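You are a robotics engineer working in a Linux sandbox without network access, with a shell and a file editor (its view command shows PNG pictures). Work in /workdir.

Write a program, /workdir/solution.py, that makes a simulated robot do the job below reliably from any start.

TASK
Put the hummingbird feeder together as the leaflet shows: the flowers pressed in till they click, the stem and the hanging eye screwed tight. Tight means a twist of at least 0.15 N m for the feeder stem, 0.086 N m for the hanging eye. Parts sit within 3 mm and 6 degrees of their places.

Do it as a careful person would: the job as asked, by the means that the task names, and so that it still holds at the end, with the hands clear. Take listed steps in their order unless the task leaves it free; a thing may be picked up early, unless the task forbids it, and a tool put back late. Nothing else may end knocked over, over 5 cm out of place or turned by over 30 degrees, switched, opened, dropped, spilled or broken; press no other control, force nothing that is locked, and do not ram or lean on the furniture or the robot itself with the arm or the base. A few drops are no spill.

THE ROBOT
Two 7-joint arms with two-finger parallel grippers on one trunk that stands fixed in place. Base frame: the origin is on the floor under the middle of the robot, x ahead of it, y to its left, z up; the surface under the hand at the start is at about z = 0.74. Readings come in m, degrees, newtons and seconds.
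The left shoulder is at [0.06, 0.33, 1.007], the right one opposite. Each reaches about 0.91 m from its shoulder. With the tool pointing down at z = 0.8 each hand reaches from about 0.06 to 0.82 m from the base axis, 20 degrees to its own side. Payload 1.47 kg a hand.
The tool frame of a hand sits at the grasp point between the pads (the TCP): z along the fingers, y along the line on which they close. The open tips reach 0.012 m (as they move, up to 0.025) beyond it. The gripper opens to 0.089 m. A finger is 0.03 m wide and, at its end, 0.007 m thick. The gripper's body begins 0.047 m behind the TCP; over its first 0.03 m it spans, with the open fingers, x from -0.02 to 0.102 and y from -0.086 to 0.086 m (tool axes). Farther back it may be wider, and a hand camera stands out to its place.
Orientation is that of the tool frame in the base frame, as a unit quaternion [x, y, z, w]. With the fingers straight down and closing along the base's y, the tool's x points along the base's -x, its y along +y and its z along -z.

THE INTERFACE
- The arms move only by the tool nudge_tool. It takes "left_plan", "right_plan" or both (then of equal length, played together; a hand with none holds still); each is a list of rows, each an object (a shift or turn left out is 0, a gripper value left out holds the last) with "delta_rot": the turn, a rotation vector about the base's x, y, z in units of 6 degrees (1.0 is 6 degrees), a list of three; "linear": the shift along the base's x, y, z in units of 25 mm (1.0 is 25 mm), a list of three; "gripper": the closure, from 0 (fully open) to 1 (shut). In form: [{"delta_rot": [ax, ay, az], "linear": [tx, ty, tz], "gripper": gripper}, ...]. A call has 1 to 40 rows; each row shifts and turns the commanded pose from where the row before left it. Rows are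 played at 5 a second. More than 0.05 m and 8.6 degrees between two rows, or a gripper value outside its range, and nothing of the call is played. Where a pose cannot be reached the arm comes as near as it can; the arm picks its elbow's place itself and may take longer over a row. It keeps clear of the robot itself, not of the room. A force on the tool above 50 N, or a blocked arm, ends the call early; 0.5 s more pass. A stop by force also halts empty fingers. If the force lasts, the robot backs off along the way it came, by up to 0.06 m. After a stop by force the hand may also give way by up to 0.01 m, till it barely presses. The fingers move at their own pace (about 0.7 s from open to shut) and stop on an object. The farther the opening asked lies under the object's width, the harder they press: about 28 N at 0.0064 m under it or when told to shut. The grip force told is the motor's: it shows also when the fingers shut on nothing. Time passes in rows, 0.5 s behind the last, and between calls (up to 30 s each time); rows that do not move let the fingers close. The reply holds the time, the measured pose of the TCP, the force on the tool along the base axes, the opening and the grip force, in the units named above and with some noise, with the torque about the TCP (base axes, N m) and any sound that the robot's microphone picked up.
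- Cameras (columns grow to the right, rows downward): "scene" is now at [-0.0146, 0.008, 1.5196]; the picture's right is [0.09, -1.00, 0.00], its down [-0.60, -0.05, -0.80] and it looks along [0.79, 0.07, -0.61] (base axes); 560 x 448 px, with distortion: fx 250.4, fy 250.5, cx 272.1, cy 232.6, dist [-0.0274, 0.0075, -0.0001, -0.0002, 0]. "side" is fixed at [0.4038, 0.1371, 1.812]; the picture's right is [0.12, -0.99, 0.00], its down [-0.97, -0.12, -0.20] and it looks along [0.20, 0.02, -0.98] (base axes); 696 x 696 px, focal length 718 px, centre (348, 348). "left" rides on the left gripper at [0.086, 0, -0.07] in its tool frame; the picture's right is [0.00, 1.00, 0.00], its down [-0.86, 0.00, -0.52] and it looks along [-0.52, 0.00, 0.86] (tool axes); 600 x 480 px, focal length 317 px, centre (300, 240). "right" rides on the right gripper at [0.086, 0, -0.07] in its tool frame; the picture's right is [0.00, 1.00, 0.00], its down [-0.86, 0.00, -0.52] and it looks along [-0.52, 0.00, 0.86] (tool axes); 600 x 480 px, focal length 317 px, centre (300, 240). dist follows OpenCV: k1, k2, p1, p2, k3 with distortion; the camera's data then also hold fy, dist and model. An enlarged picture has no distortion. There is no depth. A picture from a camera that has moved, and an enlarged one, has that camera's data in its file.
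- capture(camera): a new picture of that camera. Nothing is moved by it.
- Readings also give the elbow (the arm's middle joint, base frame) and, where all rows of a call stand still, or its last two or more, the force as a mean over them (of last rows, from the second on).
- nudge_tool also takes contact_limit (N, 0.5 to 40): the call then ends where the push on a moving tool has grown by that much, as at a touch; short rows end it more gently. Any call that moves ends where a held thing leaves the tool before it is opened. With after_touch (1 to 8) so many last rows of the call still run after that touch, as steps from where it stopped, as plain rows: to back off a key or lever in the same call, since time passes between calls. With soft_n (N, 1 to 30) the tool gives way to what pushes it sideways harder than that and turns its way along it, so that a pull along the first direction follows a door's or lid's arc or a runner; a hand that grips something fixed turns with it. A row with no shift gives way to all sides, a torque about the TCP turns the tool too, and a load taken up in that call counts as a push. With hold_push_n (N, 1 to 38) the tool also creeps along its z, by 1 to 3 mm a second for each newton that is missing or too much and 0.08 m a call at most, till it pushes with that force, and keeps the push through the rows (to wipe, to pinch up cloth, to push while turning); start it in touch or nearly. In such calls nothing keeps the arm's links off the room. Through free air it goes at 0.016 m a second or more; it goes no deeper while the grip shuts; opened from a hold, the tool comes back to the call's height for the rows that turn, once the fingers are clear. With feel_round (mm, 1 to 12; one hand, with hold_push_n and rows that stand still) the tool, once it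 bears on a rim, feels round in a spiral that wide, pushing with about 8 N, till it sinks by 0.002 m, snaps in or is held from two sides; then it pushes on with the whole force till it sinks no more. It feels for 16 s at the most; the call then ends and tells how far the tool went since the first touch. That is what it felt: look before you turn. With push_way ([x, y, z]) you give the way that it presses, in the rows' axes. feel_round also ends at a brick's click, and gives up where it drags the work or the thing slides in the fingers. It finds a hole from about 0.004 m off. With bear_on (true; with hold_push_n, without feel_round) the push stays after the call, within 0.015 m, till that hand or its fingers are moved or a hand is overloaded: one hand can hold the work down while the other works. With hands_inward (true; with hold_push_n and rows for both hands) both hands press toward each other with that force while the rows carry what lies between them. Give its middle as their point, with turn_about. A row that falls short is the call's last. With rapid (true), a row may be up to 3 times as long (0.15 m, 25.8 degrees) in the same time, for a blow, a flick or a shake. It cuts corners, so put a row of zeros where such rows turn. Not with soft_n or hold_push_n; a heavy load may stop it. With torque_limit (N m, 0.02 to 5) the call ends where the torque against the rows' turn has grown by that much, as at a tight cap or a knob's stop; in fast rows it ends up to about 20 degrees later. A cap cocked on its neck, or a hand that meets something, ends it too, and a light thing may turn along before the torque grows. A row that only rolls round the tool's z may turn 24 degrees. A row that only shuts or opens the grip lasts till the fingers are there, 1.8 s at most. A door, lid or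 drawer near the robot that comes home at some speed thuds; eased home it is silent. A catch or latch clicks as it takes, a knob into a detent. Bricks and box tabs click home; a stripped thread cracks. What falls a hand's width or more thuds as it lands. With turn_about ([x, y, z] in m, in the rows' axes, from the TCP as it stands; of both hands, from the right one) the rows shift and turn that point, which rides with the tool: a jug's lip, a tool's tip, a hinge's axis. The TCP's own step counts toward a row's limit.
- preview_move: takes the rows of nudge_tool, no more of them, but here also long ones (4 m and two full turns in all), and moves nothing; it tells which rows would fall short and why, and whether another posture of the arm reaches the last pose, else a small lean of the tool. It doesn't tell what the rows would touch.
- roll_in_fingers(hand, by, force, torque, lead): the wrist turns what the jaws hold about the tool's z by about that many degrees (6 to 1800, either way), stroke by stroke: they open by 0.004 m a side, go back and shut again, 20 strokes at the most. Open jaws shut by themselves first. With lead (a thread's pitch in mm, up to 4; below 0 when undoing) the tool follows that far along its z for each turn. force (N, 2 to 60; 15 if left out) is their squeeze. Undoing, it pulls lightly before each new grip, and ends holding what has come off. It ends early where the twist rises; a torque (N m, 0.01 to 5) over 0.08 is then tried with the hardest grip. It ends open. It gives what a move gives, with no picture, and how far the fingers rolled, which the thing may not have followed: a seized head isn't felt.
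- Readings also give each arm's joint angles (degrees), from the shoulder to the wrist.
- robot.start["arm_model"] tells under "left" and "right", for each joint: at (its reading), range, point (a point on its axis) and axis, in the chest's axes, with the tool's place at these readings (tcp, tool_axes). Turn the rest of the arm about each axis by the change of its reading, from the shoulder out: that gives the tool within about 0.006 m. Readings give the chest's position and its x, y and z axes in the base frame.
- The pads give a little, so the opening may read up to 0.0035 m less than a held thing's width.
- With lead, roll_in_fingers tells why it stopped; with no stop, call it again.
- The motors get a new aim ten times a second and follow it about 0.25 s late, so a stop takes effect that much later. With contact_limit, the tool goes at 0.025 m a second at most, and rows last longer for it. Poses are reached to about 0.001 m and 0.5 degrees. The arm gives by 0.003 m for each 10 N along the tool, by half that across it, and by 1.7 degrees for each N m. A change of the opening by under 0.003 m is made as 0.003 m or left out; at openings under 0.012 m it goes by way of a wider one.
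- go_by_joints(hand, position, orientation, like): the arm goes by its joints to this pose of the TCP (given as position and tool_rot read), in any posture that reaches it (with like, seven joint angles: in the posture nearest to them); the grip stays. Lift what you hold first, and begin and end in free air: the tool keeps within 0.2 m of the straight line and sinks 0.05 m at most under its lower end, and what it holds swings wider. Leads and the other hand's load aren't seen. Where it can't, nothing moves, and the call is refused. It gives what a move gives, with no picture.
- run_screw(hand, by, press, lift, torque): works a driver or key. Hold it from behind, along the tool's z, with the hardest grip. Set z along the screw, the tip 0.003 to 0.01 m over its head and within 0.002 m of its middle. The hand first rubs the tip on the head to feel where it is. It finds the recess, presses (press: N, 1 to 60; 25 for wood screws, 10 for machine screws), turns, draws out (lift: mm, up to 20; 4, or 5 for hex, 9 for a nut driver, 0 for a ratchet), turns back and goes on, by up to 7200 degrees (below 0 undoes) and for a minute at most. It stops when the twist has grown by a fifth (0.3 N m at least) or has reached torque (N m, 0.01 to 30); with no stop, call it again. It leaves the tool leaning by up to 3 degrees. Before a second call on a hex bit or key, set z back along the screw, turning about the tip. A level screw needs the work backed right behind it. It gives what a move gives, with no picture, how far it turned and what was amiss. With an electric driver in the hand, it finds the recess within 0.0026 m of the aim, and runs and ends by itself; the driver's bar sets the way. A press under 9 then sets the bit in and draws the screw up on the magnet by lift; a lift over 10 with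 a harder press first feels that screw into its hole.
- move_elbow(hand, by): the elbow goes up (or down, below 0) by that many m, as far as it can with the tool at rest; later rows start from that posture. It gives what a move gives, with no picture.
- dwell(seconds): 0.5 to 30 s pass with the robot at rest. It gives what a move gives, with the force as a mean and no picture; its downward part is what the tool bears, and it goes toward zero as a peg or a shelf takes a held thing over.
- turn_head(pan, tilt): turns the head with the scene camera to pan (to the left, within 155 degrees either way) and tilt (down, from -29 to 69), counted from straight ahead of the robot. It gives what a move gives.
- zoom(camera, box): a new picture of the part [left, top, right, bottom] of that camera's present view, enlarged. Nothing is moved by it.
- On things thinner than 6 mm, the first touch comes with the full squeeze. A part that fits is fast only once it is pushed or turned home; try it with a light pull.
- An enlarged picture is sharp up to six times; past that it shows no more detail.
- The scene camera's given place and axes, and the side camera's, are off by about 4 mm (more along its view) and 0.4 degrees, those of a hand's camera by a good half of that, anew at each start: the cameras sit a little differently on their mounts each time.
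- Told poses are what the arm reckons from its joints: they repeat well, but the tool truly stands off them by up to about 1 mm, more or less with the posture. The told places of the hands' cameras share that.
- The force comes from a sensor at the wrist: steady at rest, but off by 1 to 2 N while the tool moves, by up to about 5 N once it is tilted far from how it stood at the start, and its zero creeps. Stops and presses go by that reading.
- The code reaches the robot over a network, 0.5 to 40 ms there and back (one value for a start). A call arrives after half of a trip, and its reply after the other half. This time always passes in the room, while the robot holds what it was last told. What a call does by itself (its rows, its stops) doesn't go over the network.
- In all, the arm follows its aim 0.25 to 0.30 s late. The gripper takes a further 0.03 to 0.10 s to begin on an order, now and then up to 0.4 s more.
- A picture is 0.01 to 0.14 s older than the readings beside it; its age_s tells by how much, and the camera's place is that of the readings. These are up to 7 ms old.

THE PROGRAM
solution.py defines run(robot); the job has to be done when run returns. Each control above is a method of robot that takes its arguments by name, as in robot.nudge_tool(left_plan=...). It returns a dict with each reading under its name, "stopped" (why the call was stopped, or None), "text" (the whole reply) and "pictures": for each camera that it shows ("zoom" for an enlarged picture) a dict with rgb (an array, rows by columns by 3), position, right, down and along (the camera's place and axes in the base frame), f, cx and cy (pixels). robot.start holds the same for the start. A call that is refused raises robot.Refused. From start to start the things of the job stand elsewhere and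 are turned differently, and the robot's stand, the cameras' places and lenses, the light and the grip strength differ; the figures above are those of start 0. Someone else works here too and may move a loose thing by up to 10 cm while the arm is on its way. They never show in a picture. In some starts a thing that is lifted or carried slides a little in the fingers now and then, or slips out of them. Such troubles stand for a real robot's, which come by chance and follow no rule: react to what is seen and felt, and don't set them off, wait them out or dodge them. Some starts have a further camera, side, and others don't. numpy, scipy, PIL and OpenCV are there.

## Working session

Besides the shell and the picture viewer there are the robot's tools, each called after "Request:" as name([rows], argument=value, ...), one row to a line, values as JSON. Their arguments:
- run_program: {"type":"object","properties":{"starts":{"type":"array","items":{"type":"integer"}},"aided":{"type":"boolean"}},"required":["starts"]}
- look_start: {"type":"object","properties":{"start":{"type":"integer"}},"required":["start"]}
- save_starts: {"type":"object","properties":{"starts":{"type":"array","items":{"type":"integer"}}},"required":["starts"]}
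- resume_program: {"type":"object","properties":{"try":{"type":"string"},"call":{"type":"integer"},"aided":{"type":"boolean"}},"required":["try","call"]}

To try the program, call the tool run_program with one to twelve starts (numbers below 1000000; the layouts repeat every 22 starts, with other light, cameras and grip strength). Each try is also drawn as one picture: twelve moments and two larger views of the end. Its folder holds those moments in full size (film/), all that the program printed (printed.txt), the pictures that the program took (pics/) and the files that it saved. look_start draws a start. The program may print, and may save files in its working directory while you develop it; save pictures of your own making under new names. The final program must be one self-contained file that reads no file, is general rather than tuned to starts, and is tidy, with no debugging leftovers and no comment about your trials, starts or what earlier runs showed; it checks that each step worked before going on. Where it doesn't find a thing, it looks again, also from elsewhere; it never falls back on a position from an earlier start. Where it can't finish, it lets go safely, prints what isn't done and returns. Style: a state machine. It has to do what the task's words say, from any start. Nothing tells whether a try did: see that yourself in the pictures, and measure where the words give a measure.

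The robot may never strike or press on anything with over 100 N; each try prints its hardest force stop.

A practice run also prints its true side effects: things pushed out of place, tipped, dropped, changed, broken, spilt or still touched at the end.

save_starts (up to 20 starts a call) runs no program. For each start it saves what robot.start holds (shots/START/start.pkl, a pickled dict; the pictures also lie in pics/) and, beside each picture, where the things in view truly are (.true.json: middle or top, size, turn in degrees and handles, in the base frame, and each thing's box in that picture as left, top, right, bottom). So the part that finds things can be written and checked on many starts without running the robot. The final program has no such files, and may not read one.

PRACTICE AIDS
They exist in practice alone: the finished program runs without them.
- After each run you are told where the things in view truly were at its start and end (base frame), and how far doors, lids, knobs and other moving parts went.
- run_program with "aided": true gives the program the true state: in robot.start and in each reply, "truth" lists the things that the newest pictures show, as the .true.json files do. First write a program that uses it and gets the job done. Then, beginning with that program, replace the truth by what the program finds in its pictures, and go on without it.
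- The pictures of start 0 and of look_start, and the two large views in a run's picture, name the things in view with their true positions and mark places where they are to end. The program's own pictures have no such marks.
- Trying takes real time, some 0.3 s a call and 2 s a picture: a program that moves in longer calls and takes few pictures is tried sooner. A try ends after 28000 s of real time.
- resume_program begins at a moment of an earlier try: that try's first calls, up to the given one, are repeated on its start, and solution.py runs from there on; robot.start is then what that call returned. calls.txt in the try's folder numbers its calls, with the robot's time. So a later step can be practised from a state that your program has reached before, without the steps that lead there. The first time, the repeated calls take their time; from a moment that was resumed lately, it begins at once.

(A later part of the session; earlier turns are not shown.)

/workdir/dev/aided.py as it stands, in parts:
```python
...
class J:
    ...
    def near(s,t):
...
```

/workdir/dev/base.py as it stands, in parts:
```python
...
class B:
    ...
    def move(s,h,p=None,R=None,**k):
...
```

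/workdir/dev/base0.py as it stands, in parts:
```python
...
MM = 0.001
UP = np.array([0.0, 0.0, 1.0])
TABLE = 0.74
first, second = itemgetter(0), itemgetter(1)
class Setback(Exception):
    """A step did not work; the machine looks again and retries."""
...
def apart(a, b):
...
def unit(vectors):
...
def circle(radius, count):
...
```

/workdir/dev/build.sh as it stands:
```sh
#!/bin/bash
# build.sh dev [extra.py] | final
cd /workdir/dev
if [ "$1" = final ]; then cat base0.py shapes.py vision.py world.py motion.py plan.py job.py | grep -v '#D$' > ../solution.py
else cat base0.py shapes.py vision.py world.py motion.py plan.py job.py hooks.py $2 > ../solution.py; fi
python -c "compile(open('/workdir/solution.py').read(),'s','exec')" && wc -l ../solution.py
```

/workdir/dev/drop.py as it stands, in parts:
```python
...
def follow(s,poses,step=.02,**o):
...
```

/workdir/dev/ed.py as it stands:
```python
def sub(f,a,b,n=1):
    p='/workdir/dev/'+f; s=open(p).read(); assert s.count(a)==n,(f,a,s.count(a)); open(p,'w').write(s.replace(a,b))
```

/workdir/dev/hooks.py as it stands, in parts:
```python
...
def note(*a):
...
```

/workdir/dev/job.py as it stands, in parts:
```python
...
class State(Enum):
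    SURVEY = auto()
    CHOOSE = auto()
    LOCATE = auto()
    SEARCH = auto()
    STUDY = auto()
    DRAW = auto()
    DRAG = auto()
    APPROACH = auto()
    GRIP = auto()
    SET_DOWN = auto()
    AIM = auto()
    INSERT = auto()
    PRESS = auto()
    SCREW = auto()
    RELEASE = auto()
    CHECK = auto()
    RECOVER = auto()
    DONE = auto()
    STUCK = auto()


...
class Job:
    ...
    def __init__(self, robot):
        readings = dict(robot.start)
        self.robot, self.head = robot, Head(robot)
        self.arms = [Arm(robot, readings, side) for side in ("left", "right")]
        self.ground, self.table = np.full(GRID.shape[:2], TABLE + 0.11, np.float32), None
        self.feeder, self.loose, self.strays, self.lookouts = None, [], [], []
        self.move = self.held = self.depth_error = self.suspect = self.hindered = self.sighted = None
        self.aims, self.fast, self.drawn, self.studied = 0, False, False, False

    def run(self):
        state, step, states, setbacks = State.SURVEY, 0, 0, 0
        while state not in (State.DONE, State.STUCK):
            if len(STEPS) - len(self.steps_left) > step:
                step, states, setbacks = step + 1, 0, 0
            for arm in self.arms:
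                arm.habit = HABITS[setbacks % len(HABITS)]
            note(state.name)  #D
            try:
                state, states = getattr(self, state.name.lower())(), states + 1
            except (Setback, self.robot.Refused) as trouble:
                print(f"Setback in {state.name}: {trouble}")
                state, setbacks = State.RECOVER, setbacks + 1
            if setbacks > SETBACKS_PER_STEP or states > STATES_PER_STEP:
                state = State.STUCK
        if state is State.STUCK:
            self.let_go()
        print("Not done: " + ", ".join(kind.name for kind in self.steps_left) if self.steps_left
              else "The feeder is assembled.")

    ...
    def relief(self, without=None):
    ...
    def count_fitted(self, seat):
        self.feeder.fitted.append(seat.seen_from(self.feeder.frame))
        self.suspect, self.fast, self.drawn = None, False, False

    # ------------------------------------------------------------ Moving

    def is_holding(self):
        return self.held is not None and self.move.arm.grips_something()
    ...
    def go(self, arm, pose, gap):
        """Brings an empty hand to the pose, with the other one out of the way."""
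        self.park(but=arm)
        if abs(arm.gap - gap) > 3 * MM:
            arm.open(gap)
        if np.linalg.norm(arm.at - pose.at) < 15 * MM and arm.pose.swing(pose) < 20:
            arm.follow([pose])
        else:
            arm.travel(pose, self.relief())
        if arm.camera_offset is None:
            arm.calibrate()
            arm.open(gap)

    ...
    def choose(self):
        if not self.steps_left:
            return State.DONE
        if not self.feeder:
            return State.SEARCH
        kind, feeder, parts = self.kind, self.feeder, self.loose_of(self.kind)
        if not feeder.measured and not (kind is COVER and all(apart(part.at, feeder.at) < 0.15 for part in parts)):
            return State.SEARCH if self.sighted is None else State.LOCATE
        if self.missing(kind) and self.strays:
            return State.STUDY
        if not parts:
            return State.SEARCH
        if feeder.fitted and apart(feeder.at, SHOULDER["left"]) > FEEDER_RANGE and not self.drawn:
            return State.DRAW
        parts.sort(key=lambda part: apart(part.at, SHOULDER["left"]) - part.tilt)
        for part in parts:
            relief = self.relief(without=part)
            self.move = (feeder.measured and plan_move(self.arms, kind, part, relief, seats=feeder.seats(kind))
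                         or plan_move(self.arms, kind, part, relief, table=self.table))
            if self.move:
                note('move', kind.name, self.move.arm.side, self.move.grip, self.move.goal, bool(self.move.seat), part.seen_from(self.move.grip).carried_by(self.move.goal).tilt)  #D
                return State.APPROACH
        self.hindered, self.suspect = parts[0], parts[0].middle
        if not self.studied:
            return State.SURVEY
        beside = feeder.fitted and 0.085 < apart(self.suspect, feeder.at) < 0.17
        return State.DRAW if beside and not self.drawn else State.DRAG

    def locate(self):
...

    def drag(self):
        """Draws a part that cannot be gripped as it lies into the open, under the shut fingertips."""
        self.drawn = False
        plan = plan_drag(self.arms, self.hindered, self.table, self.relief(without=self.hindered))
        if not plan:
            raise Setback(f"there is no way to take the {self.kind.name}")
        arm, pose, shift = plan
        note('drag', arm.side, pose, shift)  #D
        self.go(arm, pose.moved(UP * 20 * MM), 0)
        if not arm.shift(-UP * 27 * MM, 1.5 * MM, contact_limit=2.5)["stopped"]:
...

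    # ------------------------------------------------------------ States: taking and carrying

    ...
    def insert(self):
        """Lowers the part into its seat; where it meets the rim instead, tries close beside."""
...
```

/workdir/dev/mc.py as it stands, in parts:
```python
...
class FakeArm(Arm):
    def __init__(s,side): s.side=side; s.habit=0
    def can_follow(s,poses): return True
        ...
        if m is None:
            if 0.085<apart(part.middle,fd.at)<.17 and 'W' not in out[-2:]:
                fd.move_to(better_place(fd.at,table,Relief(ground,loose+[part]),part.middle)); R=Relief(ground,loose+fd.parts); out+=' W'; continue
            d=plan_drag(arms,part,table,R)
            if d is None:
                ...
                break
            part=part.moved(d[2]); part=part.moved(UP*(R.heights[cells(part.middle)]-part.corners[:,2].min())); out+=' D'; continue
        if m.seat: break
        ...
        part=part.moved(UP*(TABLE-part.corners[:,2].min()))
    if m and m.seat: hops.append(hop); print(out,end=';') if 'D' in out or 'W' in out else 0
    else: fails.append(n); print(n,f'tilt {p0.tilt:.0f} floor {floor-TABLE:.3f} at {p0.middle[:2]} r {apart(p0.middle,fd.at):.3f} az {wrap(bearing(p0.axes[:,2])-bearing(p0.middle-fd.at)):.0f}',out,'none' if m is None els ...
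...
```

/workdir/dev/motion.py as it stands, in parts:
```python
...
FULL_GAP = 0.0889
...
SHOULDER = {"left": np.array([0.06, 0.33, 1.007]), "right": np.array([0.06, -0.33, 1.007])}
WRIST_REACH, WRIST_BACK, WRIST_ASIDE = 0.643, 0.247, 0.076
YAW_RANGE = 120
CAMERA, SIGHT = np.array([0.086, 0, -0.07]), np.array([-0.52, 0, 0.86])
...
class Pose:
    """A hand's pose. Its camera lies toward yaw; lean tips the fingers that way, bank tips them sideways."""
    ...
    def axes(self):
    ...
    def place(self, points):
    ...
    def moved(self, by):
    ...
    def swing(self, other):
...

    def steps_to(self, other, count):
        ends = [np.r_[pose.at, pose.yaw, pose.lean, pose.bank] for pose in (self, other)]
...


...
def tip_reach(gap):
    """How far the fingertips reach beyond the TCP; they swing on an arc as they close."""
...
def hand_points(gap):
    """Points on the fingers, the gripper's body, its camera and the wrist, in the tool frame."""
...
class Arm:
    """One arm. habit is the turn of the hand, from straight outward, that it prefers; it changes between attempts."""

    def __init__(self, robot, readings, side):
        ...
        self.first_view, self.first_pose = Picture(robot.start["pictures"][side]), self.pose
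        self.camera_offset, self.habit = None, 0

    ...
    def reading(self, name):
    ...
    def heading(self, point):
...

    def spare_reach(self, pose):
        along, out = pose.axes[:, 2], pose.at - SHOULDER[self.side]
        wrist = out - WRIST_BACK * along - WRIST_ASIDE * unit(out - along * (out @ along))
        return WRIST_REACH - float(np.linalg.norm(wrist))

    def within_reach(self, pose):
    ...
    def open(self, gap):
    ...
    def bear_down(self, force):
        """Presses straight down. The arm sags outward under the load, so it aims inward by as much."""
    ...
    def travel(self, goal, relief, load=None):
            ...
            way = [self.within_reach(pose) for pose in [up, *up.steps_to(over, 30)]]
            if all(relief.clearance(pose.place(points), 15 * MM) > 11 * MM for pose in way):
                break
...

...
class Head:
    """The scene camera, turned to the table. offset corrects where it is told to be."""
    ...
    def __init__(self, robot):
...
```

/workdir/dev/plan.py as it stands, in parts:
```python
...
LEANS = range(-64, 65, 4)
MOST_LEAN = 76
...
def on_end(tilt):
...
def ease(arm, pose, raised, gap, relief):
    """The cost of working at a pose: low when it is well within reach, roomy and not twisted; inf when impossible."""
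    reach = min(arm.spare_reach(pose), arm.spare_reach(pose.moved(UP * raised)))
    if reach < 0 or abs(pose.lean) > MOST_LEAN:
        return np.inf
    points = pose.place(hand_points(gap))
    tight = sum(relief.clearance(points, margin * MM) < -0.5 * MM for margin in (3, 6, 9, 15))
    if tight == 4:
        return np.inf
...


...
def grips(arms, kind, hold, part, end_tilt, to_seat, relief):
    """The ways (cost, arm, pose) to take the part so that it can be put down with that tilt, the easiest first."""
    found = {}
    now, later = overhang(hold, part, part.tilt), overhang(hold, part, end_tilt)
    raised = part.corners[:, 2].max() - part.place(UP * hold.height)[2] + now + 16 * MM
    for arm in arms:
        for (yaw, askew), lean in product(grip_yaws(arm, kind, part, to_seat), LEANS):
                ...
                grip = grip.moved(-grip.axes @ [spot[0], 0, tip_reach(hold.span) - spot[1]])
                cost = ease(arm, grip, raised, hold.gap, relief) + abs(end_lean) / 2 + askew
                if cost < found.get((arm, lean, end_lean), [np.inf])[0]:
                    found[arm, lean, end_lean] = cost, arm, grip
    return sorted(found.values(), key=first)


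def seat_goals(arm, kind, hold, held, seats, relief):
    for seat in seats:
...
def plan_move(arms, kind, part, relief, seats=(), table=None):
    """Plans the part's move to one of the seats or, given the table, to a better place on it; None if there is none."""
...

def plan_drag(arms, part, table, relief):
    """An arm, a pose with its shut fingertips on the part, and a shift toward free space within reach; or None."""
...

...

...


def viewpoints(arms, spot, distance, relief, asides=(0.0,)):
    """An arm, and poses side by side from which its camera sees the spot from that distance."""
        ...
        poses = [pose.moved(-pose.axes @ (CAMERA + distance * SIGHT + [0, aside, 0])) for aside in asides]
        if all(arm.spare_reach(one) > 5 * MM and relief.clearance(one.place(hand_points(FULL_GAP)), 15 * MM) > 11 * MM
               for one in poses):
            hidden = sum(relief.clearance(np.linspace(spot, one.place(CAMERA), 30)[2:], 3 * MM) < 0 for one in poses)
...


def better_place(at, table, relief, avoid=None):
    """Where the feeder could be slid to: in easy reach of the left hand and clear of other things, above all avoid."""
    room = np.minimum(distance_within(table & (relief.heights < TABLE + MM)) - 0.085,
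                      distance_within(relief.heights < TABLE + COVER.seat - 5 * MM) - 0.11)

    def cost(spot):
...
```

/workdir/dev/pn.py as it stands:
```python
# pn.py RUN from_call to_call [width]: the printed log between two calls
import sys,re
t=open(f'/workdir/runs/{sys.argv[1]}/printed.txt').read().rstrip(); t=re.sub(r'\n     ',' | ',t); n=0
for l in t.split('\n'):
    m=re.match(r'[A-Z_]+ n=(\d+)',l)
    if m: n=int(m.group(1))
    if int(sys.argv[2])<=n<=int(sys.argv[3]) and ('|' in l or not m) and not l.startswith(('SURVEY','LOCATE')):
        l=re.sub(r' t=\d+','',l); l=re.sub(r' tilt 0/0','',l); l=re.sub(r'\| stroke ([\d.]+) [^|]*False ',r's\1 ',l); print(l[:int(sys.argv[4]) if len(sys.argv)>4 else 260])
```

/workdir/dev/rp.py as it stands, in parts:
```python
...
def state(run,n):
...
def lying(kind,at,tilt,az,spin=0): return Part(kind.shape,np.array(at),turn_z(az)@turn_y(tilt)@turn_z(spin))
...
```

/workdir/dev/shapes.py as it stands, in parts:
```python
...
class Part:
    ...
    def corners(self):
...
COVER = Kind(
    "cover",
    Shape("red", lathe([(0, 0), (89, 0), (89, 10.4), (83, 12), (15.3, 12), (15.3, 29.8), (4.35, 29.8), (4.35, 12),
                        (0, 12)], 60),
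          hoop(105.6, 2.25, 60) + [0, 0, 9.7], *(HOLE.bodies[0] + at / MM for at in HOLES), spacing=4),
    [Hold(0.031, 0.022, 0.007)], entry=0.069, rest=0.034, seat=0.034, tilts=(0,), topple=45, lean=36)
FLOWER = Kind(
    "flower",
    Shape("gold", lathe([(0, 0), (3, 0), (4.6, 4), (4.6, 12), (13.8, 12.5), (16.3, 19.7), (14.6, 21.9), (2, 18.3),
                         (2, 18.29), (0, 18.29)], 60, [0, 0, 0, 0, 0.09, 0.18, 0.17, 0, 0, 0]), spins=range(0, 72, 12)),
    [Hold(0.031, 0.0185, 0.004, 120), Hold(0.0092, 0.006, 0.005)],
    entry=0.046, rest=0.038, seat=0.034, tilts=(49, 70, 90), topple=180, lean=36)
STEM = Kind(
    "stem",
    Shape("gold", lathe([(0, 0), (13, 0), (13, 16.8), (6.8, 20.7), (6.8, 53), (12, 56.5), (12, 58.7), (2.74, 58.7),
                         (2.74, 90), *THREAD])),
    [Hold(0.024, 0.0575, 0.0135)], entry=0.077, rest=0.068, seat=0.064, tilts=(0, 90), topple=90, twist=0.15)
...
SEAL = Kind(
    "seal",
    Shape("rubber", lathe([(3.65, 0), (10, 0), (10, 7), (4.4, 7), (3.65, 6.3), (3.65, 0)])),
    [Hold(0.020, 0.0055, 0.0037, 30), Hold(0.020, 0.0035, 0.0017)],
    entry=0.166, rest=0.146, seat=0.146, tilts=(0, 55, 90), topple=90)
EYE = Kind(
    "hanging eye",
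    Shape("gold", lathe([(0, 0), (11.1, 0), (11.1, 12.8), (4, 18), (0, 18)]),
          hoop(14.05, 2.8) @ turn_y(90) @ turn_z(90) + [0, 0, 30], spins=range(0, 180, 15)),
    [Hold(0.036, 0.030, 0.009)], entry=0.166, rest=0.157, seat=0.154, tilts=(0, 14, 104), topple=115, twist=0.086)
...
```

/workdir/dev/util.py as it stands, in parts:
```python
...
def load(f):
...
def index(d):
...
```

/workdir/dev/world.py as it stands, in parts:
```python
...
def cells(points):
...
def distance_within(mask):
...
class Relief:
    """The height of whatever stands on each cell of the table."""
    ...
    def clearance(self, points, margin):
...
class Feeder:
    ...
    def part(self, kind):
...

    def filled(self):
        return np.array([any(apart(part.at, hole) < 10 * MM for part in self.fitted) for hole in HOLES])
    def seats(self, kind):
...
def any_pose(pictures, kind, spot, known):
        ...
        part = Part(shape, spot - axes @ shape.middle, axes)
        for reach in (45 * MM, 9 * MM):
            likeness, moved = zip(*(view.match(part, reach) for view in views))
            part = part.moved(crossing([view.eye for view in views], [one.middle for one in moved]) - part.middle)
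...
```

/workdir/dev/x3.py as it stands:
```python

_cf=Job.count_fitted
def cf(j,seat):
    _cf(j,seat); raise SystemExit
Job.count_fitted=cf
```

View /workdir/v/m.png

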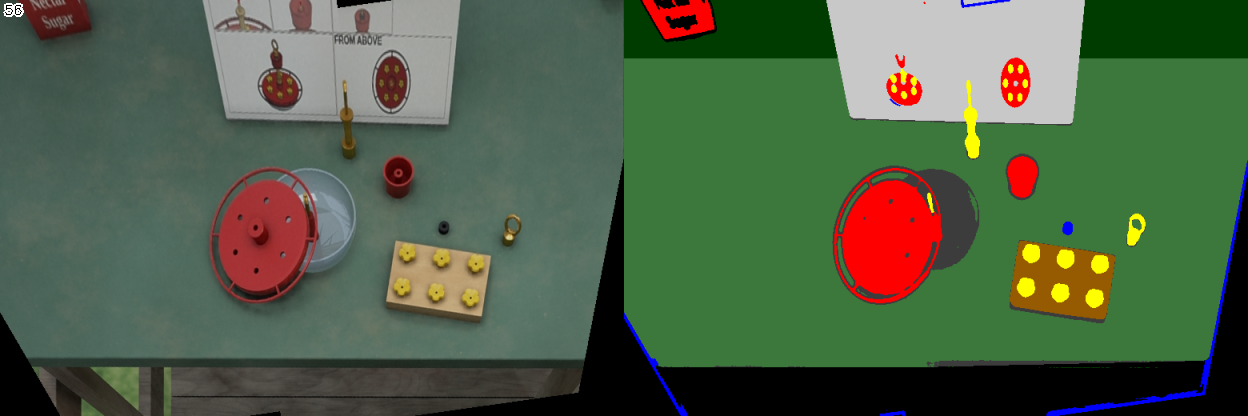

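```bash
cd /workdir; python - <<'E'
import sys; sys.path.insert(0,'dev')
from ed import sub
sub('motion.py','''    def spare_reach(self, pose):
        along, out = pose.axes[:, 2], pose.at - SHOULDER[self.side]
        wrist = out - WRIST_BACK * along - WRIST_ASIDE * unit(out - along * (out @ along))
        return WRIST_REACH - float(np.linalg.norm(wrist))
''','''    def wrist(self, pose):
        along, out = pose.axes[:, 2], pose.at - SHOULDER[self.side]
        return pose.at - WRIST_BACK * along - WRIST_ASIDE * unit(out - along * (out @ along))

    def spare_reach(self, pose):
        return WRIST_REACH - float(np.linalg.norm(self.wrist(pose) - SHOULDER[self.side]))

    def forearm_clears(self, pose, relief):
        underside = np.linspace(self.wrist(pose), SHOULDER[self.side], 20)[:10] - UP * FOREARM_RADIUS
        underside[:, 2] = np.maximum(underside[:, 2], TABLE + 0.03)
        return relief.clearance(underside, FOREARM_RADIUS) > 0

    def has_room(self, pose, points, relief):
        """Whether the points, given in the hand's frame, and the forearm keep well clear of everything."""
        return relief.clearance(pose.place(points), 15 * MM) > 11 * MM and self.forearm_clears(pose, relief)
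''')
sub('motion.py','WRIST_REACH, WRIST_BACK, WRIST_ASIDE = 0.643, 0.247, 0.076\n','WRIST_REACH, WRIST_BACK, WRIST_ASIDE, FOREARM_RADIUS = 0.643, 0.247, 0.076, 0.078\n')
sub('motion.py','if all(relief.clearance(pose.place(points), 15 * MM) > 11 * MM for pose in way):','if all(self.has_room(pose, points, relief) for pose in way):')
sub('motion.py','''    def steps_to(self, other, count):''','''    def near(self, other):
        return np.linalg.norm(self.at - other.at) < 15 * MM and self.swing(other) < 15

    def steps_to(self, other, count):''')
sub('motion.py','''    """One arm. habit is the turn of the hand, from straight outward, that it prefers; it changes between attempts."""
''','''    """One arm. habit is the turn of the hand, from straight outward, that it prefers, and failed are the grips that
    did not work in this step; both make the next attempt differ from the last."""
''')
sub('motion.py','self.camera_offset, self.habit = None, 0','self.camera_offset, self.habit, self.failed = None, 0, []')
sub('job.py','if np.linalg.norm(arm.at - pose.at) < 15 * MM and arm.pose.swing(pose) < 20:','if arm.pose.near(pose):')
sub('plan.py','''    if reach < 0 or abs(pose.lean) > MOST_LEAN:
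        return np.inf
''','''    if reach < 0 or abs(pose.lean) > MOST_LEAN or any(map(pose.near, arm.failed)):
        return np.inf
''')
sub('plan.py','    if tight == 4:','    if tight == 4 or not arm.forearm_clears(pose, relief):')
sub('plan.py','''        if all(arm.spare_reach(one) > 5 * MM and relief.clearance(one.place(hand_points(FULL_GAP)), 15 * MM) > 11 * MM
               for one in poses):''','''        if all(arm.spare_reach(one) > 5 * MM and arm.has_room(one, hand_points(FULL_GAP), relief) for one in poses):''')
s=open('dev/plan.py').read(); a=s.index('def plan_drag('); b=s.index('def viewpoints(')
s=s[:a]+'''def fingertip_move(arms, spot, shift, at_start, at_end):
    """The easiest arm and pose to put the shut fingertips at the spot and shift them, given both reliefs; or None."""
    ways = []
    for arm, turn, lean in product(arms, range(-90, 91, 30), LEANS[::2]):
        pose = Pose(spot, arm.heading(spot) + turn, lean)
        pose = pose.moved(-pose.axes @ [-13 * MM * np.sign(lean), 0, tip_reach(0) - MM])
        ways.append((ease(arm, pose, 20 * MM, 0, at_start) + ease(arm, pose.moved(shift), 20 * MM, 0, at_end), arm, pose))
    effort, arm, pose = min(ways, key=first)
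    return (arm, pose, shift) if effort < np.inf else None


def plan_nudge(arms, part, table, relief, from_behind):
    """An arm, a pose with its shut fingertips behind the part or on top of it, and a shift into the open; or None."""
    body = part.corners
    free = table & (relief.heights < body[:, 2].min() + 3 * MM)
    room = (np.minimum(distance_within(free), 0.035) - 4 * np.minimum(distance_within(~free), 0.1)
            + np.minimum(distance_within(table), 0.1))

    def cost(shift):
        far = min(apart(part.middle + shift, shoulder) for shoulder in SHOULDER.values())
        return max(far, 0.66) / 3 - room[cells(body + np.linspace(0, 1, 6)[:, None, None] * shift)].mean()

    shifts, top = sorted(circle(0.05, 24), key=cost), body[:, 2].max()
    if from_behind:
        with_part, moves = Relief(relief.heights, [part]), []
        for shift, height in product(shifts[:6], (part.middle[2], top - 5 * MM)):
            run_up = unit(shift) * (np.max((part.middle - body) @ unit(shift)) + 14 * MM)
            moves.append((np.r_[part.middle[:2], height] - run_up, shift + unit(shift) * 14 * MM, with_part))
    else:
        if part.shape is STEM.shape and not on_end(part.tilt):
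            shifts = [shift for shift in shifts if abs(unit(shift) @ part.axes[:, 2]) > 0.8]
        crest = body[body[:, 2] > top - 0.5 * MM]
        middle, outermost = crest.mean(axis=0), crest[np.argmax(room[cells(crest)])]
        moves = product((middle, (middle + 2 * outermost) / 3), shifts[:6], [relief])
    return next(filter(None, (fingertip_move(arms, *move, relief) for move in moves)), None)


'''+s[b:]
open('dev/plan.py','w').write(s)
s=open('dev/job.py').read(); a=s.index('    def drag(self):'); b=s.index('    # ------------------------------------------------------------ States: taking')
s=s[:a]+'''    def push(self):
        """Pushes a part that cannot be gripped as it lies into the open, with the shut fingertips."""
        plan = plan_nudge(self.arms, self.hindered, self.table, self.relief(without=self.hindered), from_behind=True)
        if not plan:
            return State.DRAG
        arm, pose, shift = plan
        note('push', arm.side, pose, shift)  #D
        self.feel_down_to(arm, pose)
        arm.shift(shift, 4 * MM, contact_limit=8)
        note('pushed', (arm.at - pose.at) / MM, arm.reading('contact_force'))  #D
        return self.nudged(arm, pose)

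    def drag(self):
        """Draws a part that can be neither gripped nor pushed into the open, under the shut fingertips."""
        plan = plan_nudge(self.arms, self.hindered, self.table, self.relief(without=self.hindered), from_behind=False)
        if not plan:
            self.drawn = False
            raise Setback(f"there is no way to take the {self.kind.name}")
        arm, pose, shift = plan
        note('drag', arm.side, pose, shift)  #D
        if not self.feel_down_to(arm, pose, 7 * MM):
            raise Setback(f"the fingertips did not meet the {self.kind.name}")
        arm.bear_down(5)
        arm.shift(shift, 3 * MM, hold_push_n=5, push_way=[0, 0, -1])
        note('dragged', (arm.at - pose.at) / MM, arm.reading('contact_force'))  #D
        return self.nudged(arm, pose)

    def feel_down_to(self, arm, pose, beyond=0.0):
        """Lowers the shut fingertips to the pose, and tells whether they met something."""
        arm.failed.append(pose)
        self.go(arm, pose.moved(UP * 20 * MM), 0)
        return bool(arm.shift(-UP * (20 * MM + beyond), 1.5 * MM, contact_limit=2.5)["stopped"])

    def nudged(self, arm, start):
        self.suspect, self.drawn = self.suspect + (arm.at - start.at) * [0.6, 0.6, 0], False
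        arm.shift(UP * 20 * MM, 4 * MM)
        return State.SURVEY

'''+s[b:]
open('dev/job.py','w').write(s)
sub('job.py','    DRAG = auto()\n','    PUSH = auto()\n    DRAG = auto()\n')
sub('job.py','''        beside = feeder.fitted and 0.085 < apart(self.suspect, feeder.at) < 0.17
        return State.DRAW if beside and not self.drawn else State.DRAG
''','''        beside = apart(self.suspect, feeder.at) < 0.17 and self.hindered.corners[:, 2].min() < TABLE + 0.025
        return State.DRAW if beside and feeder.fitted and not self.drawn else State.PUSH
''')
sub('job.py','''        self.suspect, self.fast, self.drawn = None, False, False

''','''        self.suspect, self.fast, self.drawn = None, False, False
        for arm in self.arms:
            arm.failed.clear()

''')
sub('job.py','''            except (Setback, self.robot.Refused) as trouble:
                print(f"Setback in {state.name}: {trouble}")
''','''            except self.troubles as trouble:
                print(f"Setback in {state.name}: {trouble}")
                if state in (State.APPROACH, State.GRIP):
                    self.move.arm.failed.append(self.move.grip)
''')
sub('job.py','            except (Setback, self.robot.Refused) as trouble:\n','            except self.troubles as trouble:\n')
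sub('job.py','self.robot, self.head = robot, Head(robot)','self.head, self.troubles = Head(robot), (Setback, robot.Refused, ValueError, cv2.error)')
sub('world.py','''        for reach in (45 * MM, 9 * MM):
''','''        for reach in (0.04 + np.ptp(shape.corners) / 4, 9 * MM):
''')
sub('mc.py','def __init__(s,side): s.side=side; s.habit=0','def __init__(s,side): s.side=side; s.habit=0; s.failed=[]')
sub('mc.py','if 0.085<apart(part.middle,fd.at)<.17 and','if part.corners[:,2].min()<TABLE+.025 and apart(part.middle,fd.at)<.17 and')
sub('mc.py','d=plan_drag(arms,part,table,R)','d=plan_nudge(arms,part,table,R,True); how="P" if d else "D"; d=d or plan_nudge(arms,part,table,R,False)')
sub('mc.py',"part=part.moved(d[2]);","part=part.moved(unit(d[2])*.05);")
sub('mc.py',"out+=' D'; continue","out+=' '+how; continue")
sub('mc.py',"if 'D' in out or 'W' in out","if 'D' in out or 'W' in out or 'P' in out")
E
grep -n "self.robot" dev/job.py; cat > /tmp/a.py <<'E'
import sys,os; sys.path.insert(0,'/workdir/dev'); os.chdir('/workdir')
from rp import *
def show(run,n,p):
    V,ground,table,fd,loose,kind=state(run,n); R=Relief(ground,[q for q in loose if q.shape is not p.shape]+fd.parts); t0=time.time()
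    m=plan_move(arms,kind,p,R,seats=fd.seats(kind)) or plan_move(arms,kind,p,R,table=table)
    print(run,'move',m and (m.arm.side,m.grip),'%.1f'%(time.time()-t0))
    for b in (True,False):
        d=plan_nudge(arms,p,table,R,b); print('  ',b,d and (d[0].side,d[1].at*1e3,round(d[1].yaw),d[1].lean,d[2]*1e3),'%.1f'%(time.time()-t0))
show('034_start47',650,lying(SEAL,[.6266,-.1451,.7407],0,0))
show('034_start45',241,lying(FLOWER,[.6373,.0881,.7933],108.4,-92.3))
show('034_start51',695,lying(EYE,[.8076,-.0755,.7541],103,109.7,90))
show('034_start52',225,lying(FLOWER,[.868,.055,.743],49,0))
show('029_start45',266,lying(STEM,[.8389,-.0036,.752],90,96))
E
python /tmp/a.py
```

```text
034_start47 move None 0.3
   True None 1.6
   False ('right', array([ 622.25, -160.78,  772.55]), 78, -8, array([ -0., -50.,   0.])) 2.2
034_start45 move None 0.1
   True ('left', array([643.37, 102.14, 819.85]), -21, 0, array([-16.56, -61.82,   0.  ])) 0.7
   False ('left', array([636.66,  72.24, 824.68]), -24, 0, array([-12.94, -48.3 ,   0.  ])) 0.8
034_start51 move None 0.3
   True ('right', array([827.92, -46.63, 775.45]), 20, 32, array([-61.82, -16.56,   0.  ])) 0.5
   False ('right', array([809.05, -72.39, 791.35]), 19, 24, array([-48.3 , -12.94,   0.  ])) 0.6
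034_start52 move None 0.1
   True None 0.7
   False None 1.2
029_start45 move None 0.1
   True None 0.7
   False ('left', array([833.41,   6.68, 791.05]), -23, 40, array([-25. ,  43.3,   0. ])) 0.8
```

```bash
cd /workdir; python - <<'E'
import sys; sys.path.insert(0,'dev')
from ed import sub
sub('plan.py','any(map(pose.near, arm.failed))','sum(map(pose.near, arm.failed)) > 1')
E
nproc; for k in flower stem moat seal eye cover; do (python dev/mc.py $k 60 > /tmp/mc_$k.txt 2>&1 &) ; done; sleep 240; tail -n 8 /tmp/mc_*.txt | cut -c1-700
```

```text
2
==> /tmp/mc_cover.txt <==

==> /tmp/mc_eye.txt <==

==> /tmp/mc_flower.txt <==

==> /tmp/mc_moat.txt <==

==> /tmp/mc_seal.txt <==

==> /tmp/mc_stem.txt <==
```

```bash
cd /workdir; while pgrep -f dev/mc.py >/dev/null; do sleep 5; done; tail -n 8 /tmp/mc_*.txt | cut -c1-700
```

```text
==> /tmp/mc_cover.txt <==
cover fails 0 hops [60] 257s

==> /tmp/mc_eye.txt <==
 P r28>104 r56>14; P l12>104 r-24>14; P r56>104 r-28>14; P P r52>14; P r64>14; W P l4>104 r56>14; P P r48>14; W P l12>104 l0>104 l64>14; P r44>104 r-28>14; P P r64>14; W P r48>14; P r-44>14; W l-16>104 r-40>14; P W l-24>14;hanging eye fails 0 hops [ 0 30 18 10  1  1] 365s

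==> /tmp/mc_flower.txt <==
 W r4>49; W P l-4>49; P r0>49; P P; W r64>90 l12>49; W P l12>49; P P W r-8>49; P W l12>49; P P r40>49; P r28>49; P W r8>49; P W r0>49;flower fails 0 hops [17 14 21  7  1] 346s

==> /tmp/mc_moat.txt <==
 W r16>55; W l32>55;9 tilt 99 floor 0.000 at [ 0.85 -0.08] r 0.291 az -29  P P P P P P P none
 P r16>55; W l-24>0; W l20>55; P P P r-4>55;ant moat fails 1 hops [33 17  8  0  1] 311s

==> /tmp/mc_seal.txt <==
 P r-4>55; W l4>55; P P r12>55; P r-8>55; W r16>0; P r32>55; P r-20>55; P r28>55; P P r12>55; W l-4>55; D r0>0; P r32>55; P l40>55; W P l16>55;seal fails 0 hops [ 3 41 13  3] 342s

==> /tmp/mc_stem.txt <==
2 tilt 90 floor 0.000 at [0.7  0.01] r 0.193 az -52  W P P P P r32>90 l60>0 loop
 P W P W l36>0; P l12>90 l44>0; W l-44>0; D l40>90 l60>0; D l32>90 l60>0; P W P l-28>0; W P r52>90 l60>0; W l40>0; W P W l-36>0; W l40>0; W r32>90 l60>0; W P W l40>0; W P W P W l-24>0; W P W l-36>0; W r52>0; P r24>90 l60>0; P P l20>90 l44>0; W P W P W l-36>0; P l40>0;stem fails 1 hops [ 0 23 22  5  6  1  2] 356s
```

```bash
cd /workdir; python - <<'E'
import pickle
for r,a,b in (('034_start47',634,660),('034_start45',225,240),('034_start51',668,690),('034_start49',45,60),('034_start44',615,635)):
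    st,S=pickle.load(open(f'runs/{r}/snaps.pkl','rb'))
    print(r,[(n,len(s['feeder'][2]),s['feeder'][3]) for n,s in S.items() if a<=n<=b])
E
python dev/resume.py 034_start45 232 dev/x3.py
```

```text
034_start47 [(639, 9, False), (645, 9, True), (648, 9, True), (655, 9, False), (660, 9, True)]
034_start45 [(232, 6, True)]
034_start51 [(672, 10, False), (678, 10, True)]
034_start49 [(54, 0, False), (57, 0, False)]
034_start44 [(623, 8, False), (629, 8, True)]
1799 ../solution.py
log call 232 314.4 ['230 314.4 s nudge_tool']
```

Request:
resume_program(try="034_start45", call=230, aided=true)

```text
start 45: the program ran to its end; ended at 1057 s after 346 calls; force stops 0; side effects: none; picture: runs/035_start45/film.png
truly, at the start (base frame, m): feeder basin middle [0.651, 0.167, 0.778], turned -84.0 degrees; feeder cover middle [0.633, 0.433, 0.755], turned -81.0 degrees; ant moat middle [0.756, -0.095, 0.753], turned -93.0 degrees; moat seal middle [0.745, -0.177, 0.744], turned -88.0 degrees; feeder flower middle [0.603, 0.018, 0.757], turned -87.0 degrees; feeder flower middle [0.606, -0.046, 0.757], turned -87.0 degrees; feeder flower middle [0.609, -0.11, 0.757], turned -87.0 degrees; feeder flower middle [0.667, 0.021, 0.757], turned -87.0 degrees; feeder flower middle [0.67, -0.043, 0.757], turned -87.0 degrees; feeder flower middle [0.673, -0.107, 0.757], turned -87.0 degrees; feeder stem middle [0.795, -0.016, 0.791], turned -99.0 degrees; hanging eye middle [0.856, -0.172, 0.764], turned -86.0 degrees; flower block middle [0.638, -0.044, 0.749], turned -87.0 degrees
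truly, at the end (base frame, m): feeder basin middle [0.611, 0.012, 0.778], turned -58.0 degrees; feeder cover middle [0.611, 0.011, 0.789], turned -89.0 degrees; ant moat middle [0.756, -0.095, 0.753], turned -93.0 degrees; moat seal middle [0.778, -0.172, 0.744], turned -50.0 degrees; feeder flower middle [0.659, 0.04, 0.785], turned 7.0 degrees; feeder flower middle [0.562, 0.038, 0.785], turned -48.0 degrees; feeder flower middle [0.66, -0.016, 0.785], turned -110.0 degrees; feeder flower middle [0.563, -0.018, 0.785], turned 44.0 degrees; feeder flower middle [0.625, -0.079, 0.79], turned -153.0 degrees; feeder flower middle [0.612, -0.045, 0.785], turned 8.0 degrees; feeder stem middle [0.795, -0.016, 0.791], turned -99.0 degrees; hanging eye middle [0.856, -0.172, 0.764], turned -86.0 degrees; flower block middle [0.706, -0.189, 0.749], turned -53.0 degrees
```

```bash
cd /workdir; python dev/pn.py 035_start45 0 400 260 | head -30; python dev/resume.py 034_start47 645 dev/x3.py
```

```text
STUDY n=5 | study [0.6719 0.0766 0.7520] 0.611 ([0.6352 0.0889 0.7883] 111.9 -89.8 vs[-1.6 -1.4 -2.9 tilt 112/108])
PUSH n=9 | push left <[0.6556 0.0904 0.8174] y-52 l16> [-0.045 -0.045 0.000] | pushed [-45.32 -44.93 0.52] [-0.70 0.70 0.10]
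STUDY n=23 | study [0.6084 0.0520 0.7836] 0.854 ([0.5974 0.0569 0.7935] 108.5 -111.9 vs[-2.2 -3.4 5.8 tilt 108/108])
PUSH n=27 | push left <[0.6001 0.0717 0.8201] y-26 l0> [-0.017 -0.062 0.000] | pushed [-15.59 -62.62 0.21] [0.00 1.20 1.20]
STUDY n=41 | study [0.5842 0.0099 0.7893] 0.772 ([0.5785 0.0164 0.7934] 108.2 -93.1 vs[-0.3 -1.8 3.4 tilt 108/108])
PUSH n=45 | push right <[0.5720 0.0305 0.8207] y5 l0> [0.017 -0.062 0.000] | pushed [16.70 -63.56 0.65] [0.00 1.10 -0.10]
STUDY n=59 | study [0.5885 -0.0320 0.7895] 0.763 ([0.5848 -0.0257 0.7940] 107.5 -80.4 vs[1.7 -0.9 3.4 tilt 108/108])
PUSH n=64 | push right <[0.5806 -0.0114 0.8218] y1 l0> [0.017 -0.062 0.000] | pushed [16.80 -62.12 1.31] [0.00 2.20 1.80]
STUDY n=77 | study [0.5972 -0.0730 0.7902] 0.703 ([0.5927 -0.0672 0.7939] 108.5 -74.0 vs[2.6 -1.4 3.0 tilt 109/108])
PUSH n=82 | push right <[0.5896 -0.0526 0.8212] y28 l0> [0.017 -0.062 0.000] | pushed [15.74 -61.42 0.56] [0.20 0.20 -0.10]
STUDY n=95 | study [0.6055 -0.1137 0.7899] 0.580 ([0.6012 -0.1086 0.7933] 108.4 -63.8 vs[2.8 -1.8 3.2 tilt 108/108])
PUSH n=100 | push right <[0.5989 -0.0936 0.8206] y24 l0> [0.017 -0.062 0.000] | pushed [16.34 -62.90 0.53] [-0.20 2.30 1.90]
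STUDY n=113 | study [0.6152 -0.1556 0.7891] 0.767 ([0.6110 -0.1496 0.7933] 107.8 -59.5 vs[3.8 -2.8 2.6 tilt 108/108])
DRAW n=118 | draw [0.02 0.13 0.00] | gap 0.030 [27.80] [-0.30 -0.30 0.10] | feeder [0.6029 0.0519 0.7400] 44.1 vs[0.9 0.9 -0.0]
STUDY n=131 | study [0.6167 -0.1582 0.7895] 0.051 ([0.5672 -0.1988 0.7866] 46.7 -49.2 vs[-62.2 -177.8 15.4 tilt 47/108])
STUDY n=135 | study [0.6565 -0.0371 0.7740] 0.699 ([0.6332 -0.0219 0.7930] 107.5 -59.5 vs[4.0 -3.1 3.2 tilt 107/108])
PUSH n=139 | push right <[0.6264 -0.0087 0.8207] y30 l0> [0.032 -0.055 0.000] | pushed [32.83 -56.54 0.60] [-0.30 0.20 0.20]
STUDY n=153 | study [0.6587 -0.0644 0.7892] 0.780 ([0.6555 -0.0587 0.7944] 108.2 -59.4 vs[4.5 -1.9 3.9 tilt 108/108])
PUSH n=158 | push right <[0.6548 -0.0431 0.8219] y26 l0> [0.017 -0.062 0.000] | pushed [16.04 -62.69 1.29] [0.00 0.30 0.00]
STUDY n=171 | study [0.6708 -0.1048 0.7904] 0.716 ([0.6684 -0.0976 0.7938] 108.2 -62.7 vs[3.5 -1.8 3.0 tilt 108/108])
DRAW n=176 | draw [-0.040 0.069 0.000] | gap 0.029 [28.10] [-0.70 -0.10 0.40] | feeder [0.6030 0.0454 0.7400] 43.5 vs[-0.0 0.4 -0.0]
STUDY n=192 | study [0.6736 -0.1064 0.7898] 0.229 ([0.6877 -0.1052 0.8416] 21.9 100.6 vs[52.0 -59.1 71.5 tilt 22/108])
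STUDY n=196 | study [0.6517 -0.0449 0.7760] 0.630 ([0.6307 -0.0287 0.7939] 109.5 -62.2 vs[3.8 -1.8 3.7 tilt 109/108])
PUSH n=200 | push right <[0.6295 -0.0133 0.8209] y29 l0> [0.017 -0.062 0.000] | pushed [16.00 -62.52 0.77] [-0.40 0.60 0.30]
STUDY n=214 | study [0.6456 -0.0749 0.7897] 0.746 ([0.6466 -0.0663 0.7941] 108.6 -61.4 vs[3.8 -2.5 4.2 tilt 109/108])
PUSH n=219 | push right <[0.6455 -0.0509 0.8214] y25 l0> [0.017 -0.062 0.000] | pushed [16.09 -62.90 0.86] [0.00 -0.30 0.30]
STUDY n=233 | study [0.6616 -0.1127 0.7901] 0.726 ([0.6594 -0.1060 0.7933] 107.7 -64.0 vs[3.0 -2.2 3.6 tilt 108/108])
DRAW n=238 | draw [-0.031 0.085 0.000] | gap 0.029 [28.40] [-1.00 -0.10 0.40] | feeder [0.6035 0.0548 0.7400] 39.7 vs[-0.5 0.8 -0.0]
STUDY n=252 | study [0.6635 -0.1153 0.7893] 0.161 ([0.6164 -0.1551 0.7666] 37.7 -141.8 vs[-24.9 -130.5 -4.3 tilt 38/108])
STUDY n=256 | study [0.6490 -0.0377 0.7760] 0.738 ([0.6286 -0.0212 0.7942] 108.7 -64.6 vs[3.2 -1.3 4.2 tilt 109/108])
1799 ../solution.py
log call 645 925.6 ['644 925.6 s nudge_tool']
```

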